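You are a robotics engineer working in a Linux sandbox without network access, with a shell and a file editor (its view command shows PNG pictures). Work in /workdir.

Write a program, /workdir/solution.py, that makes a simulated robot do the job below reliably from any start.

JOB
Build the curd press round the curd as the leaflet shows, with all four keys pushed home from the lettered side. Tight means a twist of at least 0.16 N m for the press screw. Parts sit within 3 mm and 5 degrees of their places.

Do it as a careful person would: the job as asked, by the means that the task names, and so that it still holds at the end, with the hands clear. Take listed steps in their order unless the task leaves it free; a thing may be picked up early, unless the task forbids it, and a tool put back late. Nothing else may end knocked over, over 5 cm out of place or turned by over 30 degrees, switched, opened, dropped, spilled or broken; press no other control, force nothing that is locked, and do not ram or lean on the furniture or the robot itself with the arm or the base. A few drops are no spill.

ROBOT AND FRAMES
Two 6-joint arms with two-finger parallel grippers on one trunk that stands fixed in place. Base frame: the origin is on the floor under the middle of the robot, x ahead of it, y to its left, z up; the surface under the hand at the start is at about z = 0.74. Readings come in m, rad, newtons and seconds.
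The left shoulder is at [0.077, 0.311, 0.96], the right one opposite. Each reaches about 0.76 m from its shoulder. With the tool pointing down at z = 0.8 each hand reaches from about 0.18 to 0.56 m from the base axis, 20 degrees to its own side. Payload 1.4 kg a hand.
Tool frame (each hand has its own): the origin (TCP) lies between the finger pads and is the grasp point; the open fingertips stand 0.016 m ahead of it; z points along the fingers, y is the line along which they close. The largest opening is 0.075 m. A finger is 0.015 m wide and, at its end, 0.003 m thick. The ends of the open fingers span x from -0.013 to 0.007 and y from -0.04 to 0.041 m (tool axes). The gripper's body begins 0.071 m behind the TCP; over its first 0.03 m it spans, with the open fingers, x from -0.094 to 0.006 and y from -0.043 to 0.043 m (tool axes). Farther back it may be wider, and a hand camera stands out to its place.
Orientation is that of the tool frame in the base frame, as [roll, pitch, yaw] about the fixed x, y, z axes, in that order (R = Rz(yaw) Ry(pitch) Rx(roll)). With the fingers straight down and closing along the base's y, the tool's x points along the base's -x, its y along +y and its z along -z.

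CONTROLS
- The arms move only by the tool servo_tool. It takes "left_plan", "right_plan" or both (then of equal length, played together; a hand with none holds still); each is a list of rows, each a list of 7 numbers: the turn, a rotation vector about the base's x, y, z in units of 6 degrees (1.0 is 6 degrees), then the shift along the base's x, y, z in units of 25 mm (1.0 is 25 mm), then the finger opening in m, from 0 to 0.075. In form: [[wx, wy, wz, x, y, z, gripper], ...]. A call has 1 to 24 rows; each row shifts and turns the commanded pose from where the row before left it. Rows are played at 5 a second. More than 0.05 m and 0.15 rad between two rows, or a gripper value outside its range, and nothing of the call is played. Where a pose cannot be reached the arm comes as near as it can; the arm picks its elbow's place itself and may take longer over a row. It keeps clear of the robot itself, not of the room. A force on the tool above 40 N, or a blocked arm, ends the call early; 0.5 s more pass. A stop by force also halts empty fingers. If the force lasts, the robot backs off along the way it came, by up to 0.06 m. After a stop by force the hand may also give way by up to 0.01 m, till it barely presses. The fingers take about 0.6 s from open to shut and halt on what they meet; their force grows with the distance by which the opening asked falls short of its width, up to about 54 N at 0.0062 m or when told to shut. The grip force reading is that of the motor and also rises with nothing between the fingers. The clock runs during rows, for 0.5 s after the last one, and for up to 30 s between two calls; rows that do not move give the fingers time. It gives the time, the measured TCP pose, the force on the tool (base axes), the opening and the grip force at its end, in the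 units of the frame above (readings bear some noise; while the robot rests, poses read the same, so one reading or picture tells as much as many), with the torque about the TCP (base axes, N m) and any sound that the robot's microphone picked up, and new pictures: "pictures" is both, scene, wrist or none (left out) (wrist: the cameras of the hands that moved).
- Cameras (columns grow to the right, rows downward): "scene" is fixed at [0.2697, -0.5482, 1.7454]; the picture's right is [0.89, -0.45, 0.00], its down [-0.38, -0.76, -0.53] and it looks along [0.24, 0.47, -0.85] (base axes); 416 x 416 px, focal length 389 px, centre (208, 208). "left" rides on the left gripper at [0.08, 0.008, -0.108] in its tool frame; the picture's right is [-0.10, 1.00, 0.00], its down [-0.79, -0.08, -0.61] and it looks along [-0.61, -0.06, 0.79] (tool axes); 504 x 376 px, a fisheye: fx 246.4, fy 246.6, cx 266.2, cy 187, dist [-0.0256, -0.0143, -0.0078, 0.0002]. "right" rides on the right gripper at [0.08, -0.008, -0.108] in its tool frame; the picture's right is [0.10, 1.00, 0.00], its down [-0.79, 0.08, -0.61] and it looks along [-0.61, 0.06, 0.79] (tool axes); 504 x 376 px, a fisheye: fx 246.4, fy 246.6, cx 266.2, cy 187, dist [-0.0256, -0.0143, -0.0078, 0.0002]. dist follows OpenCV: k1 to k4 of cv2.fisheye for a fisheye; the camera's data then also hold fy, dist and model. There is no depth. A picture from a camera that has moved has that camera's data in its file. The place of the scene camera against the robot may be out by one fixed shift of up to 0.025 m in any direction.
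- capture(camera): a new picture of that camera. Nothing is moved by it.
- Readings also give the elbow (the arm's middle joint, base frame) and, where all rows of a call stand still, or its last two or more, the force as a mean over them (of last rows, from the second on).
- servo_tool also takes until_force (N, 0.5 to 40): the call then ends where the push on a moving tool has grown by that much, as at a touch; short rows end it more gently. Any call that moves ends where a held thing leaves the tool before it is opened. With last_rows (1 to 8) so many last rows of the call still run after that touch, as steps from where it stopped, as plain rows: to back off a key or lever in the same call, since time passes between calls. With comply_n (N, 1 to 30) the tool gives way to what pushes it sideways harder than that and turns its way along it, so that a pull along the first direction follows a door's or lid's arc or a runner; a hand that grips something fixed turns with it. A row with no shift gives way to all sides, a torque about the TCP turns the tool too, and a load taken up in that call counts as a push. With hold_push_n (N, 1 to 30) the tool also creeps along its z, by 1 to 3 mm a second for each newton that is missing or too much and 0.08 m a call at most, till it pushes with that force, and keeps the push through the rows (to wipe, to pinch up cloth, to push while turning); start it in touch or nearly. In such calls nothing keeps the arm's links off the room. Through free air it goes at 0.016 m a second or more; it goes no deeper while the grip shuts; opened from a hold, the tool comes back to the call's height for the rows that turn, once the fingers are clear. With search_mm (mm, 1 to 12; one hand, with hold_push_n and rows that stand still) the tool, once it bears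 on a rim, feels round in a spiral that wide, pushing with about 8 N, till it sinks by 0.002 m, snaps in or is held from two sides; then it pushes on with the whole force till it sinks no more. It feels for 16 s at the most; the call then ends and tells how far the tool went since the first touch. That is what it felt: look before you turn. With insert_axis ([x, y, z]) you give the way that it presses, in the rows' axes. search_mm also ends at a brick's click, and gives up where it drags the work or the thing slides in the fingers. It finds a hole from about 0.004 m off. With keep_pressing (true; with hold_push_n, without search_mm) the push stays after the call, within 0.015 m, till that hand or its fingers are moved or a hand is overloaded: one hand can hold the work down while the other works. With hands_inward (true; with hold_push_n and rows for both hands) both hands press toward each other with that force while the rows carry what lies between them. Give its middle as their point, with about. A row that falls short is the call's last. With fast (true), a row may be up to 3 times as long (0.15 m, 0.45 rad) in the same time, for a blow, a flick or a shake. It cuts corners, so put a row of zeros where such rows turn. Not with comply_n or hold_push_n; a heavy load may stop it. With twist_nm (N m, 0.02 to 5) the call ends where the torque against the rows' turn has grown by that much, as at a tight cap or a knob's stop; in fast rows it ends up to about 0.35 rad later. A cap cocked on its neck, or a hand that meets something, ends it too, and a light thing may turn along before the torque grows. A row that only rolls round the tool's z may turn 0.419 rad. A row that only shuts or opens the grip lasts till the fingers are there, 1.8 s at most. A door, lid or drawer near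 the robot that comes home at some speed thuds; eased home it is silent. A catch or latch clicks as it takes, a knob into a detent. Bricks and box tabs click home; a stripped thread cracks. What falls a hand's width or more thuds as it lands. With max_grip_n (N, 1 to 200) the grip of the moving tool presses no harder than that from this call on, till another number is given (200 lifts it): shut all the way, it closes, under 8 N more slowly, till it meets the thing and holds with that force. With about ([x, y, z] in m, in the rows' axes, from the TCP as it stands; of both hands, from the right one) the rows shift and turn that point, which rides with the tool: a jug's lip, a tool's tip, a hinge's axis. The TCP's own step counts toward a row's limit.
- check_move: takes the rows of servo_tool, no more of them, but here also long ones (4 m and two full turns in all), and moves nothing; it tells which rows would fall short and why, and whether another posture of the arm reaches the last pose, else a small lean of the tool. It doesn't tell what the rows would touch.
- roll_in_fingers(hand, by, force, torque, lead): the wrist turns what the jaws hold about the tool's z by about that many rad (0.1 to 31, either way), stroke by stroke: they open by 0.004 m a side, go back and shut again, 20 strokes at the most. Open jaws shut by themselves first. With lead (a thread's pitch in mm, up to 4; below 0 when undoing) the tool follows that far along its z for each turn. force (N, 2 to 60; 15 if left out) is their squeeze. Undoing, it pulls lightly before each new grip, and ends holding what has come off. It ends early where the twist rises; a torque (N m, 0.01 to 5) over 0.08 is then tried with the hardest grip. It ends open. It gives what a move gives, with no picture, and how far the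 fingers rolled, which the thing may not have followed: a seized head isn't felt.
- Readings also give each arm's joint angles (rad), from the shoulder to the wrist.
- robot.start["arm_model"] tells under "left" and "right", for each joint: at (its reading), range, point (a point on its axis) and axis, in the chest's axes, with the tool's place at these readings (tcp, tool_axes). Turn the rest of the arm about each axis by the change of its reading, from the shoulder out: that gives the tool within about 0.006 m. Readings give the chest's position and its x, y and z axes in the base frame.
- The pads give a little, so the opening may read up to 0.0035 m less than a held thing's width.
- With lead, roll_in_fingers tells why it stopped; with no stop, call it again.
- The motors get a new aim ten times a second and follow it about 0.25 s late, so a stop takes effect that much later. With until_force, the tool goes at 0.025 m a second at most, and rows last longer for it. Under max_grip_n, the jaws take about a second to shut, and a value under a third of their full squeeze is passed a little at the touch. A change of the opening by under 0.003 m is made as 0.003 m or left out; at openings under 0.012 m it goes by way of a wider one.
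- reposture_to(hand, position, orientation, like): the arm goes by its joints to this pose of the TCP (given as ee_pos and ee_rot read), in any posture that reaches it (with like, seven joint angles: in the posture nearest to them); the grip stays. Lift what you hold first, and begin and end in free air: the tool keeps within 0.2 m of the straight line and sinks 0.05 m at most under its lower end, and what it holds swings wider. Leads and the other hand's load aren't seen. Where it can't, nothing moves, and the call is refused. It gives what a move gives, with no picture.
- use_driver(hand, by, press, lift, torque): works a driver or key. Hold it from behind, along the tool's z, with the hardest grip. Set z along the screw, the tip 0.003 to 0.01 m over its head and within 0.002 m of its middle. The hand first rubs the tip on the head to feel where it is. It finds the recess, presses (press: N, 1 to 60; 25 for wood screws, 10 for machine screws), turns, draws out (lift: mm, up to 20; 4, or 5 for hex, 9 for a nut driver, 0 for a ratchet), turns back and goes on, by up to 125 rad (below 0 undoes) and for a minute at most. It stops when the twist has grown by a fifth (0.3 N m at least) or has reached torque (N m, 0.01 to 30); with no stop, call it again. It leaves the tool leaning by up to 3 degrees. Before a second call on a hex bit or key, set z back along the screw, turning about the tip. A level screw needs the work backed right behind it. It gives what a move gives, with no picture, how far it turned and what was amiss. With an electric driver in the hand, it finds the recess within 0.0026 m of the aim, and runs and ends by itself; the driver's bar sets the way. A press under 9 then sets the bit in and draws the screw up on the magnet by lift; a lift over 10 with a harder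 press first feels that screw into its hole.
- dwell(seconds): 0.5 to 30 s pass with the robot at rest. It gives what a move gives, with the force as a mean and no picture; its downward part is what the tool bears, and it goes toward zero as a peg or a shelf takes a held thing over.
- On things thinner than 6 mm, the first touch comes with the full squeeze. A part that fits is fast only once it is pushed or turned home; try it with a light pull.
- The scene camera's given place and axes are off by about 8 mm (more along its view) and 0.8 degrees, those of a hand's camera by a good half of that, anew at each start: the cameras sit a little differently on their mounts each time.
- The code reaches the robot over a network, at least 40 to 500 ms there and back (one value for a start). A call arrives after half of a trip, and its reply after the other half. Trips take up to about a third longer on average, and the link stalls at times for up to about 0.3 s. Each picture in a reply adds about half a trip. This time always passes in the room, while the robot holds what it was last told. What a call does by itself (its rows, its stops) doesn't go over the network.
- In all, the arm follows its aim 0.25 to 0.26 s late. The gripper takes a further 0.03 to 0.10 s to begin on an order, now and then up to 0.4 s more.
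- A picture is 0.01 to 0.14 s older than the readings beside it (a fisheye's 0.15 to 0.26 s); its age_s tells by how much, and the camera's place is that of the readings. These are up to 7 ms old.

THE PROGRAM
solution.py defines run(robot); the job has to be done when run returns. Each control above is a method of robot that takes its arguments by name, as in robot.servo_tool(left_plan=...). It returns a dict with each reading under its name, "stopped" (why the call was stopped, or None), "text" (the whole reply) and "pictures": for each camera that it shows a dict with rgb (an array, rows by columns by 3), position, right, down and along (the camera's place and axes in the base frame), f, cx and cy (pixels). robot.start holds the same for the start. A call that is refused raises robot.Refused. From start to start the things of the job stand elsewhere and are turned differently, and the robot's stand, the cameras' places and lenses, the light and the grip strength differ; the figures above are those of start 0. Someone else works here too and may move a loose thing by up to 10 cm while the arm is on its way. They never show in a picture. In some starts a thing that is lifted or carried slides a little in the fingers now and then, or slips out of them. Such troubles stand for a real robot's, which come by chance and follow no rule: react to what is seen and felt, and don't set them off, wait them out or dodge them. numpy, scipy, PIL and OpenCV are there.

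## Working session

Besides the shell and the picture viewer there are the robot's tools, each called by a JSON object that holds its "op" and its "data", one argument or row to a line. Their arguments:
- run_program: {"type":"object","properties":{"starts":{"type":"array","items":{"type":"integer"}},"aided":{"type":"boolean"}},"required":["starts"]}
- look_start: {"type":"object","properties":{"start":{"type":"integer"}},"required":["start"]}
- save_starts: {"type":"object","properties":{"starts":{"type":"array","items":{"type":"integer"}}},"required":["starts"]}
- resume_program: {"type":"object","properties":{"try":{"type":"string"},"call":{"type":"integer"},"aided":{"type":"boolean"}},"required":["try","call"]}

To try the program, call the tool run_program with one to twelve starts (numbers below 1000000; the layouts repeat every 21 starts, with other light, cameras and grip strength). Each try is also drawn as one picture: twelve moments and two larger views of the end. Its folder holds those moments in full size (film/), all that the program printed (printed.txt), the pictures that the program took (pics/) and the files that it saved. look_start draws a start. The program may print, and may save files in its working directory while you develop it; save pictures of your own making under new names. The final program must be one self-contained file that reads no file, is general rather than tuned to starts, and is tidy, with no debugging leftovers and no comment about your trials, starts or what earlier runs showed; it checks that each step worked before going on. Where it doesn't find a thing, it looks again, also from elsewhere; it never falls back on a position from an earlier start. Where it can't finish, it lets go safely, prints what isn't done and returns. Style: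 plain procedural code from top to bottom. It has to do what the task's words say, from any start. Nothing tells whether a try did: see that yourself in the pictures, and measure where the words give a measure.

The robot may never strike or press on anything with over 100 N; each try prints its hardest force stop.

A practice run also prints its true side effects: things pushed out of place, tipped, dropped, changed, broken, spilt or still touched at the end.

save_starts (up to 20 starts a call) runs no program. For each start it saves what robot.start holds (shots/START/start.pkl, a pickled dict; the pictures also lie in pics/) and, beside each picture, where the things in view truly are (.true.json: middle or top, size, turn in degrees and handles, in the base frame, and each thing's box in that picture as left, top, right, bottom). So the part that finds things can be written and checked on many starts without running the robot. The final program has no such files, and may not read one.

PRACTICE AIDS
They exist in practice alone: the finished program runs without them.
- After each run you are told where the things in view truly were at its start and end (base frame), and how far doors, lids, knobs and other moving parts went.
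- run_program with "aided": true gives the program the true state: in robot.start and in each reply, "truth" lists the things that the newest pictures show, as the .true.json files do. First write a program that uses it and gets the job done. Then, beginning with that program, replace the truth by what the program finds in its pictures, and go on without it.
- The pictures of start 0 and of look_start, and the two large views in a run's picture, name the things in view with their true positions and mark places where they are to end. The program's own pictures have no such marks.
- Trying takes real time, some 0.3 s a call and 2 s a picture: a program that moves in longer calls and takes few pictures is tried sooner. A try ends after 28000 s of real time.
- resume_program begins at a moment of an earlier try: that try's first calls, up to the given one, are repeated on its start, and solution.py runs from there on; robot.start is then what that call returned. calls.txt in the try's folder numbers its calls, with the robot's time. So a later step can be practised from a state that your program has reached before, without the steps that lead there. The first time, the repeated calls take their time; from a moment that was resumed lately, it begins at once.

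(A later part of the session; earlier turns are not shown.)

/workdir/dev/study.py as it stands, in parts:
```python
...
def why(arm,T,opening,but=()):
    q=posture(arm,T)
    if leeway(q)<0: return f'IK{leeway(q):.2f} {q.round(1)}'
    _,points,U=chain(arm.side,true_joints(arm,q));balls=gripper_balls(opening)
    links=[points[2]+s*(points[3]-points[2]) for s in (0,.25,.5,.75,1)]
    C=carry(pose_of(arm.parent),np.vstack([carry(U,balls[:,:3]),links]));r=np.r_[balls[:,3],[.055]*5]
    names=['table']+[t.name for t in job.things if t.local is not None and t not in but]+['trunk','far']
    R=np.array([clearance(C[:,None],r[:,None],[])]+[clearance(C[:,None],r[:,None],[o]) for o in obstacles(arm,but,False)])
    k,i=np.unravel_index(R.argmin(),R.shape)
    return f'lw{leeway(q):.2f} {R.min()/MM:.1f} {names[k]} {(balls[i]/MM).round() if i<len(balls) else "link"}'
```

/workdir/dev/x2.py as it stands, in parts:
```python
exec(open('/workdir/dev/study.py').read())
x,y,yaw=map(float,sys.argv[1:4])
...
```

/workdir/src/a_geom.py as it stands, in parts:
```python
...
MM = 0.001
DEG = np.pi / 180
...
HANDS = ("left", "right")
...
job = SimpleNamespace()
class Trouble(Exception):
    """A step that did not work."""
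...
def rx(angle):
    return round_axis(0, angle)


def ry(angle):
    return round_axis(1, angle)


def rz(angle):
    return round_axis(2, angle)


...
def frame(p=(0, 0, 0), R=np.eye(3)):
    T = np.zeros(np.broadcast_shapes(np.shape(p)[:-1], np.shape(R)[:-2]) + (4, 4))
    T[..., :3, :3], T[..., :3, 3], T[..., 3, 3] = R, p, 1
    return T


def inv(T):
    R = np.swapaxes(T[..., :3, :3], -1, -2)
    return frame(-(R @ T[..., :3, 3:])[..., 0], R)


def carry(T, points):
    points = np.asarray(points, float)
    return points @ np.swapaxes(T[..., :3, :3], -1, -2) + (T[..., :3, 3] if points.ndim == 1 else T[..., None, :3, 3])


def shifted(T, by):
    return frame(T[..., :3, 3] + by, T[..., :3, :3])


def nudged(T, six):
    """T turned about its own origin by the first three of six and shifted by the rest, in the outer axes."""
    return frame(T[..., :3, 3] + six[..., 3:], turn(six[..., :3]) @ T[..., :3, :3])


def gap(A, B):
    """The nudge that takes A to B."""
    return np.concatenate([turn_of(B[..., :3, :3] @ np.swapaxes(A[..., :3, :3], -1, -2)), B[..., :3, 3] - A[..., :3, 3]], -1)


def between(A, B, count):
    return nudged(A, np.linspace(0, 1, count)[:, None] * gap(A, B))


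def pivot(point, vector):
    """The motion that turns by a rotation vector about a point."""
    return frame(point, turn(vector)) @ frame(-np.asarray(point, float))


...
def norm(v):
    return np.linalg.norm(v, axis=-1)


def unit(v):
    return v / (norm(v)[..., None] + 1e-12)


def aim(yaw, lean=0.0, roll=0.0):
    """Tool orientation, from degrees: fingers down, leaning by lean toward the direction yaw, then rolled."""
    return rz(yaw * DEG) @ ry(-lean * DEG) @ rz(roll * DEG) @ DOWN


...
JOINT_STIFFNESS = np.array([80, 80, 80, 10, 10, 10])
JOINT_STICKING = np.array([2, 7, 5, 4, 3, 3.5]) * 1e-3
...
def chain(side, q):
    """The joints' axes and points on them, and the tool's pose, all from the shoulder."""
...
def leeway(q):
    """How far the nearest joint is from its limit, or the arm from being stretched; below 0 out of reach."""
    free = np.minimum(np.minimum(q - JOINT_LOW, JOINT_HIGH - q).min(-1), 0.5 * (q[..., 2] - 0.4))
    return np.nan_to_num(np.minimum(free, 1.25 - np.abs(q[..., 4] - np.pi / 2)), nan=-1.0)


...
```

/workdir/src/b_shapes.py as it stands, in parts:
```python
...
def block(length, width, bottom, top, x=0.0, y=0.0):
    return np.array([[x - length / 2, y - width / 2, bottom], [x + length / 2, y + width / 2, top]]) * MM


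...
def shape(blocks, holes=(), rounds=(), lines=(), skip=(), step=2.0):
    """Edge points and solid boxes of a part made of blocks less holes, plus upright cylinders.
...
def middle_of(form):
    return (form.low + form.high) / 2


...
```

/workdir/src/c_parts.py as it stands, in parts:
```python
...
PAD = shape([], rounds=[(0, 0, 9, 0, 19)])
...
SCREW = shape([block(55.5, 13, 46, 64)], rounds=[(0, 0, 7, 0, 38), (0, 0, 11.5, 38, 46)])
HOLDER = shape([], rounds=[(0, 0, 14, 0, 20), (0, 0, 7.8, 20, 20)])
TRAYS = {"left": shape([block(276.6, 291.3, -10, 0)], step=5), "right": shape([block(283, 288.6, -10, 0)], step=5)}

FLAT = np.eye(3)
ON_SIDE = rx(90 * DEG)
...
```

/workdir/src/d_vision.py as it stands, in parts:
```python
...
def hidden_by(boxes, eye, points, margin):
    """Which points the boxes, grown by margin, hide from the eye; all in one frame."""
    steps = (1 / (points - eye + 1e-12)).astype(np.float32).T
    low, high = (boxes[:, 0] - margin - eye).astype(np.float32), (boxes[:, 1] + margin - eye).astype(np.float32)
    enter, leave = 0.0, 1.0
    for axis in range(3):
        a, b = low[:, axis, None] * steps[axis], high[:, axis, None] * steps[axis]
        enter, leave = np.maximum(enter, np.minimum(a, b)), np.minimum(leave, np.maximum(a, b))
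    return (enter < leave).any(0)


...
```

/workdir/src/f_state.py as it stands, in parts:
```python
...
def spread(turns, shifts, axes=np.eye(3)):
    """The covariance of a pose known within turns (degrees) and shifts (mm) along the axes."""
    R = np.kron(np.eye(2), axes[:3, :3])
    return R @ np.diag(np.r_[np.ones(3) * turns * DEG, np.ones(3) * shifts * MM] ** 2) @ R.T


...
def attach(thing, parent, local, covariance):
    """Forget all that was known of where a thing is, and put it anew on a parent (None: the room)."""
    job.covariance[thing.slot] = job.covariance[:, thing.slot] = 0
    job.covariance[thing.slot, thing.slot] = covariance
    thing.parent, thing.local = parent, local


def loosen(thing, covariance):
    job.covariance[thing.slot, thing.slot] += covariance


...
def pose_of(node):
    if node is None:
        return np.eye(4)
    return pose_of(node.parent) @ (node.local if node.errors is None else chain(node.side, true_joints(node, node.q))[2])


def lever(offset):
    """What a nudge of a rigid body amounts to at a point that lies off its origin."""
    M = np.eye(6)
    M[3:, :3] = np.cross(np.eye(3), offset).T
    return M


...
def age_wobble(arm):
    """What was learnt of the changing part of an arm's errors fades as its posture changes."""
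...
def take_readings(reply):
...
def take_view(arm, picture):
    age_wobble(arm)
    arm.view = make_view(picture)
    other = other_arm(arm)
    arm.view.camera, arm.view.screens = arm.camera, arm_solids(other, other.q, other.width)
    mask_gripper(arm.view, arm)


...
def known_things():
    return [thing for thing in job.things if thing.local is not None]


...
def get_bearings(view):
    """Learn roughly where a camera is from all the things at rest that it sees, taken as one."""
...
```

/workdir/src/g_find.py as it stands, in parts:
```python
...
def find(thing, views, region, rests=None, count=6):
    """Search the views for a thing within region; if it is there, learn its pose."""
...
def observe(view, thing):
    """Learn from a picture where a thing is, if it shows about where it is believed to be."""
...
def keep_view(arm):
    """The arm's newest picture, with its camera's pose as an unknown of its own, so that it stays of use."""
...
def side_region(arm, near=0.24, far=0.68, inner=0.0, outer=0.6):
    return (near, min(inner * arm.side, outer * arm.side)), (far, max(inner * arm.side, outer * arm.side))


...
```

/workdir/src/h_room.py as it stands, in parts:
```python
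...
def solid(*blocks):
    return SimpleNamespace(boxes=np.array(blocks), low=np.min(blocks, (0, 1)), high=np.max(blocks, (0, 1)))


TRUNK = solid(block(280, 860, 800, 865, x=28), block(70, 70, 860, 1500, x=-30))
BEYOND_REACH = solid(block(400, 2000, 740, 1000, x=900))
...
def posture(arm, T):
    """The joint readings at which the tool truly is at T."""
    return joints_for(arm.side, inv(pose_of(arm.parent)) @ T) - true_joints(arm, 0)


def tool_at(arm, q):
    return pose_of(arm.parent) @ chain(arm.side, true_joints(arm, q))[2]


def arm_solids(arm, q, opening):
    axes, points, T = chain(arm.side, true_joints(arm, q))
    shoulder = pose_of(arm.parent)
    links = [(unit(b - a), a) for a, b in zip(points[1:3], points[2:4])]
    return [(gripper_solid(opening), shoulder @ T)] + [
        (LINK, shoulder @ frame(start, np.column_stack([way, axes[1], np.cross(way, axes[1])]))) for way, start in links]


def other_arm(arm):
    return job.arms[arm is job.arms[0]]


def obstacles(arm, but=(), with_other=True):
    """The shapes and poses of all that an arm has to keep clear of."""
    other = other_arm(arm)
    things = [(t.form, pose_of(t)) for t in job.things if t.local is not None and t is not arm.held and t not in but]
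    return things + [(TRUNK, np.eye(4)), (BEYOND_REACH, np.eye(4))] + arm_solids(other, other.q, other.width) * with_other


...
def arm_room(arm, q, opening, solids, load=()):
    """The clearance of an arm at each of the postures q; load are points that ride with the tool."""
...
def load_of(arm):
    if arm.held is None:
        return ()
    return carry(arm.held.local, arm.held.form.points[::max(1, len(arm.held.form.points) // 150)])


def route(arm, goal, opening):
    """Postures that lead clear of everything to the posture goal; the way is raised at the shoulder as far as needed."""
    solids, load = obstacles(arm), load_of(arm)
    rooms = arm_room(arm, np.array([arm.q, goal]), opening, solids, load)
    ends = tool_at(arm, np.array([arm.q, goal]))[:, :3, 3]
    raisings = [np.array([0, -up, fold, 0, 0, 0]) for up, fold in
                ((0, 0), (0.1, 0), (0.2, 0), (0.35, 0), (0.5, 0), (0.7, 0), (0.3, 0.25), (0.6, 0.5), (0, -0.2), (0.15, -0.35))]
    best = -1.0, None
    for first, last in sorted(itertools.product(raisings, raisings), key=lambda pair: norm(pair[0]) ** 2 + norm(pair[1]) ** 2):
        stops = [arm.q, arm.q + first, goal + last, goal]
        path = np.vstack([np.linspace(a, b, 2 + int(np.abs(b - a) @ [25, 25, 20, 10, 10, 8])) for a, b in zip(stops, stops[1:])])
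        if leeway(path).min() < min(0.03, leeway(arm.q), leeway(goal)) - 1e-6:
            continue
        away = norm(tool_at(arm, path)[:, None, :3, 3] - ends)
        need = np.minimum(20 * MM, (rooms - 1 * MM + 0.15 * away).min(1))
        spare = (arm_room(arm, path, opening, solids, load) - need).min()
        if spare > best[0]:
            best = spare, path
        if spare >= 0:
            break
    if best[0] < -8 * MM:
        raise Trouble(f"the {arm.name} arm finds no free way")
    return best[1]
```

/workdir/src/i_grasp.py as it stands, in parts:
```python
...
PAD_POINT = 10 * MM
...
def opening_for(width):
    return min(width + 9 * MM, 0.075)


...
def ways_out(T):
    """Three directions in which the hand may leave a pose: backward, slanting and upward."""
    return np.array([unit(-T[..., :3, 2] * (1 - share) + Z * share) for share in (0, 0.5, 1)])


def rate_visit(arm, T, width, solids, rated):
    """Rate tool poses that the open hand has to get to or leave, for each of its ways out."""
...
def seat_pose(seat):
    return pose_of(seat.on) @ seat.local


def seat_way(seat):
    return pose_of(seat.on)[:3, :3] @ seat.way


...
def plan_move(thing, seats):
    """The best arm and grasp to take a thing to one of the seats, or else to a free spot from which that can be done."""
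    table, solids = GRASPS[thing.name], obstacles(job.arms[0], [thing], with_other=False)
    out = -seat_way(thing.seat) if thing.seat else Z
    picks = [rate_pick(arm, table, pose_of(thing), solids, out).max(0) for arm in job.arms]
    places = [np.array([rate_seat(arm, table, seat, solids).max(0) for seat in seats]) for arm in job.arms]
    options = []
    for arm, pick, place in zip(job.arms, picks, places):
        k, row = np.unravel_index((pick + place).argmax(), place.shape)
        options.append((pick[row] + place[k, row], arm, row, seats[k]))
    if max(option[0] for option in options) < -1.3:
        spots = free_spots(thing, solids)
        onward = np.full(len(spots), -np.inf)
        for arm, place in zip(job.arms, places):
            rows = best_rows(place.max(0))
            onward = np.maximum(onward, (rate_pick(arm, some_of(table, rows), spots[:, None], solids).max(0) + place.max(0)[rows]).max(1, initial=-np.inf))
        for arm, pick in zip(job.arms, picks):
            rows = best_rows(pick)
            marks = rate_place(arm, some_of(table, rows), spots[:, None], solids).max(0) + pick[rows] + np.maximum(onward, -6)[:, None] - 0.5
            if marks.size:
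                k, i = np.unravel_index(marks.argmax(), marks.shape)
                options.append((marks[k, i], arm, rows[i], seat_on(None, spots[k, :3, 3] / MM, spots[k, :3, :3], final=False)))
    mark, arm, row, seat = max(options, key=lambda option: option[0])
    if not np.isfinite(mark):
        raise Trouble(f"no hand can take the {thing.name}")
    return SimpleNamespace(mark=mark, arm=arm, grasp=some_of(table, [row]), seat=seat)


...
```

View /workdir/tmp/a.png

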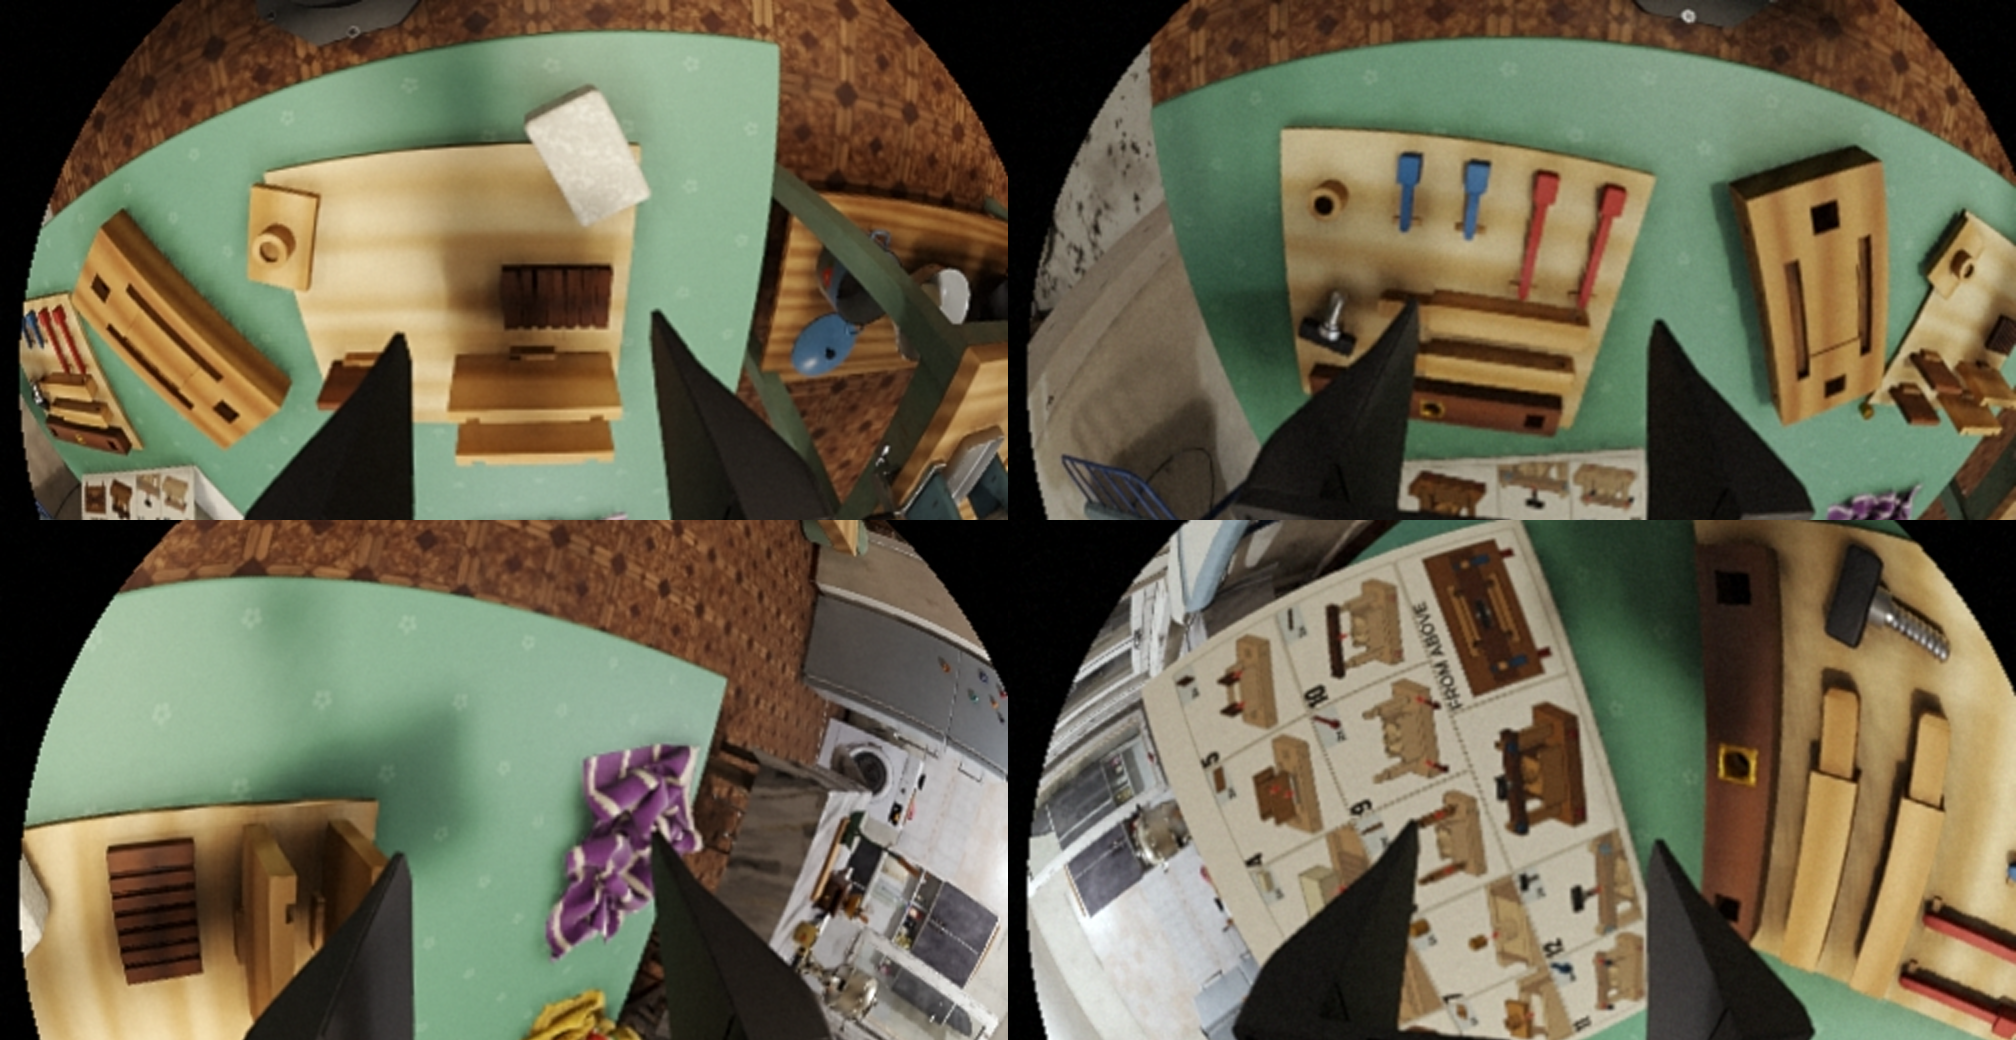

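```bash
cd /workdir; python3 - <<'E'
import re
def sub(f,a,b):
    s=open(f).read(); assert a in s,(f,a); open(f,'w').write(s.replace(a,b))
sub('src/d_vision.py','''    steps = (1 / (points - eye + 1e-12)).astype(np.float32).T
    low, high = (boxes[:, 0] - margin - eye).astype(np.float32), (boxes[:, 1] + margin - eye).astype(np.float32)
    enter, leave = 0.0, 1.0
    for axis in range(3):
        a, b = low[:, axis, None] * steps[axis], high[:, axis, None] * steps[axis]
''','''    steps = (1 / (points - eye + 1e-12)).astype(np.float32).T
    low, high = ((side[..., None] - np.atleast_2d(eye).T).astype(np.float32) for side in (boxes[:, 0] - margin, boxes[:, 1] + margin))
    enter, leave = 0.0, 1.0
    for axis in range(3):
        a, b = low[:, axis] * steps[axis], high[:, axis] * steps[axis]
''')
sub('src/d_vision.py','hide from the eye; all in one frame','hide from the eye (or each from its own eye); all in one frame')
sub('src/c_parts.py','''TRAYS = {"left": shape([block(276.6, 291.3, -10, 0)], step=5), "right": shape([block(283, 288.6, -10, 0)], step=5)}''',
'''TRAYS = {"left": shape([block(276.6, 291.3, -10, 0)], step=5), "right": shape([block(283, 288.6, -10, 0)], step=5)}
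CLEATS = {"left": [block(26, 32, 0, 12, x, y) for x in (56.3, 111.3) for y in (65, -90.5)],
          "right": [block(6, 22, 0, 4, x, y) for x, y in ((-32, 114.6), (-32, 64.6), (-76, 14.6), (-76, -35.4))]}''')
s=open('src/h_room.py').read()
s=s[:s.index('def route(')]
s=s.replace('''    return things + [(TRUNK, np.eye(4)), (BEYOND_REACH, np.eye(4))] + arm_solids(other, other.q, other.width) * with_other''',
'''    cleats = [(solid(*CLEATS[hand]), tray.local) for hand, tray in zip(HANDS, job.trays) if tray.local is not None]
    return things + cleats + [(TRUNK, np.eye(4)), (BEYOND_REACH, np.eye(4))]''').replace('''def obstacles(arm, but=(), with_other=True):
    """The shapes and poses of all that an arm has to keep clear of."""
    other = other_arm(arm)
    things = [(t.form, pose_of(t)) for t in job.things if t.local is not None and t is not arm.held and t not in but]''',
'''def obstacles(*but):
    """The shapes and poses of all that the arms have to keep clear of, besides each other."""
    things = [(thing.form, pose_of(thing)) for thing in known_things() if thing not in but]''')
s+='''def raised(arm, q, height):
    """A posture with the tool higher up, leaning outward as far as that takes."""
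    T = tool_at(arm, q)
    across = unit(np.cross(T[:3, 3] - pose_of(arm.parent)[:3, 3], Z))
    options = posture(arm, nudged(T, np.array([[*across * lean, 0, 0, height] for lean in np.arange(0, 1, 0.1)])))
    possible = (leeway(options) > min(0.05, leeway(q)) - 1e-6) & (np.abs(options - q).max(1) < 1.5)
    return options[possible.argmax()] if possible.any() else q - [0, height / 0.4, 0, 0, 0, 0]


def arch(start, over_start, over_goal, goal):
    t = np.linspace(0, 1, 16 + int(np.abs(goal - start) @ [25, 25, 20, 10, 10, 8]))[:, None]
    s = 1 - t
    return s ** 5 * start + (5 * s ** 4 * t + 10 * s ** 3 * t ** 2) * over_start + (10 * s ** 2 * t ** 3 + 5 * s * t ** 4) * over_goal + t ** 5 * goal


def route(arm, goal, opening):
    """Postures that lead clear of everything to the posture goal, arching as high as needed; None if there are none."""
    other, load, ends = other_arm(arm), load_of(arm), np.array([arm.q, goal])
    hazards = [(obstacles(arm.held), 20 * MM), (arm_solids(other, other.q, other.width), 30 * MM)]
    rooms = [arm_room(arm, ends, opening, solids, load) for solids, _ in hazards]
    heights = np.array([0, 30, 60, 100, 150, 220]) * MM
    overs = [[raised(arm, q, height) for height in heights] for q in ends]
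    best = -7 * MM, None
    for i, j in sorted(itertools.product(range(len(heights)), repeat=2), key=lambda pair: pair[0] ** 2 + pair[1] ** 2):
        path = arch(arm.q, overs[0][i], overs[1][j], goal)
        if leeway(path).min() < min(0.03, leeway(ends).min()) - 0.01:
            continue
        away = norm(tool_at(arm, path)[:, None, :3, 3] - tool_at(arm, ends)[:, :3, 3])
        spare = min((arm_room(arm, path, opening, solids, load) - np.minimum(wanted, (room - 1 * MM + 0.15 * away).min(1))).min()
                    for (solids, wanted), room in zip(hazards, rooms))
        best = max(best, (spare, path), key=lambda pair: pair[0])
        if spare >= -1e-6:
            break
    return best[1]
'''
open('src/h_room.py','w').write(s)
sub('src/i_grasp.py','obstacles(job.arms[0], [thing], with_other=False)','obstacles(thing)')
sub('dev/study.py','obstacles(arm,but,False)','obstacles(*but)')
sub('dev/study.py',"+['trunk','far']","+['cleat','cleat','trunk','far']")
E
cat > src/j_move.py <<'E'


# ---------------------------------------------------------------- moving the soft arms

ROW_UNITS = np.repeat([6 * DEG, 25 * MM], 3)
WIDE = 0.075


def give(arm, q, force, point):
    """How far the joints yield when the tool exerts a force at a point of its own frame."""
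    axes, points, T = chain(arm.side, q)
    return (np.cross(axes, carry(T, point)[..., None, :] - points) * force[..., None, :]).sum(-1) / JOINT_STIFFNESS


def burden(arm, q):
    """How far the joints yield to the weight of what the hand holds."""
    if arm.held is None:
        return 0 * q
    return give(arm, q, weight_of(arm.held) * Z, carry(arm.held.local, middle_of(arm.held.form)))


def weight_of(thing):
    return WEIGHTS.get(thing.name, 0.5)


def send(arm, commands, **options):
    """Have the robot play commanded postures, one a row."""
    T = chain(arm.side, np.vstack([arm.command, commands]))[2]
    steps = gap(T[:-1], T[1:])
    parts = np.maximum(norm(steps[:, :3]) / 0.149, norm(steps[:, 3:]) / 0.049).astype(int) + 1
    rows = [[*map(float, step / ROW_UNITS), float(arm.opening)] for step in np.repeat(steps / parts[:, None], parts, 0)]
    for first in range(0, len(rows), 24):
        reply = job.robot.servo_tool(**{arm.name + "_plan": rows[first:first + 24]}, **options)
        take_readings(reply)
        if reply["stopped"]:
            arm.command, arm.effort = arm.q, np.zeros(6)
            raise Trouble(f"the {arm.name} arm was stopped: {reply['stopped']}")
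    arm.command = commands[-1]


def drive(arm, postures, efforts):
    """Command postures so that the joints get there, or bear on with the efforts, in spite of sag and sticking."""
    wanted, before = postures + efforts, arm.q + arm.effort
    slack, commands = np.clip((arm.command - arm.sag - before) / JOINT_STICKING, -1, 1), []
    for q, step in zip(wanted, np.diff(wanted, axis=0, prepend=[before])):
        slack = np.clip(slack + step / 0.0005, -1, 1)
        commands.append(q + arm.sag + slack * JOINT_STICKING)
    arm.effort = efforts[-1]
    send(arm, commands + commands[-1:])
    return slack


def follow(arm, path, pace=1.0):
    """Go through free air along postures, starting and stopping gently, and learn the sag at the end."""
    T = chain(arm.side, path)[2]
    steps = gap(T[:-1], T[1:])
    along = np.r_[0, np.cumsum(np.maximum(norm(steps[:, :3]) / 0.14, norm(steps[:, 3:]) / 0.042) / pace + 1e-9)]
    marks = np.linspace(0, along[-1], int(along[-1] / 20) + 2)
    for start, end in zip(marks, marks[1:]):
        ramp = np.arange(1, int(end - start) + 4)
        speeds = np.minimum(np.minimum(ramp, ramp[::-1]), 3)
        postures = np.column_stack([np.interp(start + (end - start) * np.cumsum(speeds) / speeds.sum(), along, joint) for joint in path.T])
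        before = arm.q
        slack = drive(arm, postures, burden(arm, postures))
        if norm(tool_at(arm, arm.q)[:3, 3] - tool_at(arm, postures[-1])[:3, 3]) > 20 * MM:
            raise Trouble(f"the {arm.name} arm is held up")
        lag = arm.command - arm.q - arm.effort
        arm.sag = np.where(np.abs(arm.q - before) > 0.001, lag - slack * JOINT_STICKING, np.clip(arm.sag, lag - JOINT_STICKING, lag + JOINT_STICKING))


def reachable(arm, T):
    q = posture(arm, T)
    if leeway(q).min() < -0.02:
        raise Trouble(f"the {arm.name} arm cannot reach far enough")
    return q


def glide(arm, T, pace=0.35):
    """Take the tool straight to T."""
    reachable(arm, T)
    path = posture(arm, between(pose_of(arm), T, 12))
    follow(arm, path[np.isfinite(path).all(1)], pace)


def set_fingers(arm, opening, **options):
    arm.opening = opening
    send(arm, [arm.command], **options)


def rest_pose(arm):
    return frame([0.29, 0.45 * arm.side, 1.0], aim(20 * arm.side, 5))


def make_way(arm, postures):
    """Send the other arm to its rest if it is near where this one is going."""
    other = other_arm(arm)
    if arm_room(arm, postures, WIDE, arm_solids(other, other.q, other.width), load_of(arm)).min() < 25 * MM:
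        travel(other, rest_pose(other), insist=False)


def travel(arm, T, opening=None, insist=True):
    """Take the tool to T round all that is in the way."""
    goal, other = reachable(arm, T), other_arm(arm)
    opening = arm.opening if opening is None else opening
    if insist:
        make_way(arm, goal[None])
    path = route(arm, goal, max(opening, arm.width))
    if path is None and insist:
        travel(other, rest_pose(other), insist=False)
        path = route(arm, goal, max(opening, arm.width))
    if path is None:
        raise Trouble(f"the {arm.name} arm finds no free way")
    arm.opening = opening
    follow(arm, path, 1.0 if arm.held is None else 0.75)


# ---------------------------------------------------------------- looking

def vantages():
    """Camera poses all round the origin that have it in a part of the picture which the fingers leave free."""
    bearing, height, distance, roll, aside = np.array(list(itertools.product(
        range(0, 360, 20), (22, 35, 48, 62, 78), (0.17, 0.22, 0.29), range(-90, 91, 30), (-30, 0, 30)))).T
    sight = rz(bearing * DEG) @ ry(-(90 + height) * DEG) @ rz(-90 * DEG)
    return frame(-sight[:, :, 2] * distance[:, None], sight @ rz(roll * DEG) @ rx(-18 * DEG) @ ry(aside * DEG))


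VANTAGES = vantages()


def best_view(arm, points, slant, screens=()):
    """The cost and the tool pose of the best look at points; slant gives the cost of each direction to look from."""
    cameras = shifted(VANTAGES, points.mean(0))
    tools = cameras @ inv(arm.camera.local)
    q, solids = posture(arm, tools), obstacles()
    live = leeway(q) > 0.08
    offsets = VANTAGES[live, :3, 3]
    cost = norm(offsets) / 0.15 + slant(unit(offsets)) + 0.12 * norm(q[live] - arm.q) + 2 * np.maximum(0.25 - leeway(q[live]), 0)
    eyes, which = np.unique(cameras[live, :3, 3].round(5), axis=0, return_inverse=True)
    starts, ends, hidden = np.repeat(eyes, len(points), 0), np.tile(points, (len(eyes), 1)), False
    for form, T in solids + list(screens):
        hidden = hidden | hidden_by(form.boxes, carry(inv(T), starts), carry(inv(T), ends), -1 * MM)
    cost += 4 * np.reshape(hidden, (len(eyes), len(points))).mean(1)[which.ravel()]
    order = np.argsort(cost)
    for some in np.split(order, range(60, len(order), 60)):
        free = np.minimum(arm_room(arm, q[live][some], WIDE, solids) + 10 * MM, arm_room(arm, q[live][some], WIDE, screens)) > 29 * MM
        if free.any():
            return cost[some[free.argmax()]], tools[live][some[free.argmax()]]
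    return np.inf, None


def look(arm, *things):
    """Take a picture and learn from it where the things are; which of them it showed."""
    age_wobble(other_arm(arm))
    take_view(arm, job.robot.capture(camera=arm.name)["pictures"][arm.name])
    get_bearings(arm.view)
    return [thing for thing in things if thing.local is not None and observe(arm.view, thing)]


def lookouts(arm):
    return [frame([x, y * arm.side, z], aim(yaw * arm.side, lean))
            for x, y, z, yaw, lean in ((0.42, 0.15, 1.0, -40, 20), (0.36, 0.33, 0.99, 0, 5), (0.48, 0.35, 0.98, 5, 25))]


def view_from(arm, T):
    travel(arm, T, WIDE)
    look(arm, *job.trays, job.base)
    return keep_view(arm)


def seek(thing):
    """Search for a thing: in the newest picture round where it last was, then from above its side of the table, then the other."""
    near = min(job.arms, key=lambda arm: -arm.side * thing.last_seen[1])
    for arm in (near, other_arm(near)):
        views = []
        for T in sorted(lookouts(arm), key=lambda T: norm(T[:2, 3] - thing.last_seen[:2])):
            views.append(view_from(arm, T))
            if find(thing, views, side_region(arm, inner=-0.1)) and (thing.mark > 0.55 or len(views) == 3):
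                return
            thing.local = None
    raise Trouble(f"the {thing.name} is nowhere to be seen")
E
cat > src/k_skills.py <<'E'


# ---------------------------------------------------------------- taking and putting

def lose(thing, why):
    thing.last_seen = carry(pose_of(thing), middle_of(thing.form))
    thing.parent = thing.local = thing.seat = None
    raise Trouble(why)


def way_out(arm, T, width):
    return ways_out(T)[rate_visit(arm, T[None], np.array([width]), obstacles(), np.zeros(1))[:, 0].argmax()]


def take(arm, thing, grasp):
    """Close the hand on a thing, looking at it twice on the way."""
    tool, width = grasp.tool[0], grasp.width[0]
    planned = pose_of(thing) @ tool
    way = ways_out(planned)[rate_visit(arm, planned[None], grasp.width, obstacles(thing), np.zeros(1))[:, 0].argmax()]
    make_way(arm, reachable(arm, planned)[None])
    travel(arm, shifted(planned, 45 * MM * way), opening_for(width))
    if thing.seat is None:
        loosen(thing, spread([0.3, 0.3, 1], [1.5, 1.5, 0.3]))
    for back in (15 * MM, 0):
        if not look(arm, thing):
            glide(arm, shifted(planned, 60 * MM * way))
            lose(thing, f"the {thing.name} is not where it was")
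        glide(arm, shifted(pose_of(thing) @ tool, back * way))
    if norm(gap(pose_of(arm), pose_of(thing) @ tool)[3:]) > 1 * MM:
        glide(arm, pose_of(thing) @ tool)
    set_fingers(arm, 0, max_grip_n=GRIPS.get(thing.name, 200))
    if not -4.5 * MM < arm.width - width < 2.5 * MM:
        set_fingers(arm, opening_for(width))
        glide(arm, shifted(planned, 60 * MM * way))
        lose(thing, f"the fingers missed the {thing.name}")
    hold(arm, thing, grasp)


def hold(arm, thing, grasp):
    """Believe that a thing is in the hand: square to the fingers and midway between them, else as it lay."""
    off = gap(inv(grasp.gripped[0]), inv(pose_of(arm)) @ pose_of(thing))
    local = frame(-inv(grasp.gripped[0])[:3, 3] * 0) @ inv(grasp.gripped[0])
    error = gap(np.eye(4), inv(pose_of(arm)) @ pose_of(thing) @ grasp.tool[0])
    local = nudged(np.eye(4), error * [0, 1, 0, 1, 0, 1]) @ inv(grasp.gripped[0])
    arm.held, arm.grip_width = thing, arm.width
    attach(thing, arm, local, np.zeros((6, 6)))
    slacken(thing, [0.6, 2, 0.6], [1.5, 0.4, 1.5])
    if thing.name in ROUND:
        loosen(thing, spread([0.01, 0.01, 3], 0.01, local))


def slacken(thing, turns, shifts):
    """Allow for a thing having turned about the finger pads and slid between them."""
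    M = lever(thing.local[:3, 3] - PAD_POINT * Z)
    loosen(thing, M @ spread(turns, shifts) @ M.T)


def check_hold(arm):
    """Make sure that the hand still has its load, and see how that sits in it."""
    thing = arm.held
    if arm.width < arm.grip_width - 5 * MM:
        arm.held = None
        lose(thing, f"the {thing.name} slipped out of the fingers")
    slacken(thing, [0.03, 0.5, 0.03], [0.4, 0.02, 0.4])
    if not look(arm, thing):
        slacken(thing, [1, 8, 1], [6, 0.5, 6])
        observe(arm.view, thing)


def entry_pose(seat, deep, aside=1.0, tilted=1.0):
    """The pose of a part whose toe has gone deep past the seat's mouth, with shares of the seat's offset and tilt."""
    local = pivot(seat.toe, seat.tilt * tilted) @ seat.local
    return pose_of(seat.on) @ shifted(local, seat.way * (deep - seat.depth) + seat.aside * aside)


def misfit(thing, seat):
    """How far a part is short of its seat, how far beside its line, and how much it is turned from it."""
    T, home = pose_of(thing), seat_pose(seat)
    off = carry(home, seat.foot) - carry(T, seat.foot)
    short = off @ seat_way(seat)
    angle = np.arccos(min(1.0, T[:3, 2] @ home[:3, 2])) if thing.form in (PAD, SCREW) else norm(gap(T, home)[:3])
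    return short, norm(off - short * seat_way(seat)), angle


def bear(arm, seat, *stages):
    """Move the held part through stages, each a pose for it, a force on its foot and a number of rows."""
    foot = carry(arm.held.local, seat.foot)
    postures, efforts = [arm.q], [arm.command - arm.sag - arm.q]
    for T, force, rows in stages:
        q = reachable(arm, T @ inv(arm.held.local))
        postures.extend(np.linspace(postures[-1], q, rows + 1)[1:])
        efforts.extend(np.linspace(efforts[-1], give(arm, q, force, foot), rows + 1)[1:])
    drive(arm, np.array(postures[1:]), np.array(efforts[1:]))


def surroundings(seat):
    """The parts by which a seat is found."""
    return [thing for thing in known_things() if seat.on is not None and (thing is seat.on or thing.seat and thing.seat.final) and thing.parent not in job.arms]


def station_watcher(arm, seat):
    """Bring the other hand's camera to where it sees the part go in from a different side."""
    thing, watcher = arm.held, other_arm(arm)
    mouth = carry(entry_pose(seat, -4 * MM, 0, 0), seat.foot)
    rim = thing.form.points[(thing.form.points - seat.foot) @ (seat.local[:3, :3].T @ seat.way) > -12 * MM]
    points = carry(pose_of(thing), rim[::max(1, len(rim) // 24)])
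    own = unit(pose_of(arm.camera)[:3, 3] - mouth)
    home = seat_pose(seat) @ inv(thing.local)
    postures = [arm.q] + [posture(arm, shifted(home, 45 * MM * way)) for way in (0 * Z, *ways_out(home)[::2])]
    screens = [part for q in postures if leeway(q) > -0.5 for part in arm_solids(arm, q, opening_for(arm.width))]
    _, T = best_view(watcher, points, lambda ways: 1.5 * (ways @ own) ** 2 + np.abs(ways[:, 2] - 0.55), screens)
    try:
        if T is not None:
            travel(watcher, T, WIDE, insist=False)
    except Trouble:
        pass


def look_at_work(arm, thing, seat):
    """Both cameras on a part and its seat; whether either showed the part."""
    seen = look(other_arm(arm), *surroundings(seat), thing) if seat.on is not None else []
    if arm.held is thing:
        check_hold(arm)
    return thing in seen + [part for part in [*surroundings(seat), thing] if observe(arm.view, part)]
E
```

```text
(no output)
```

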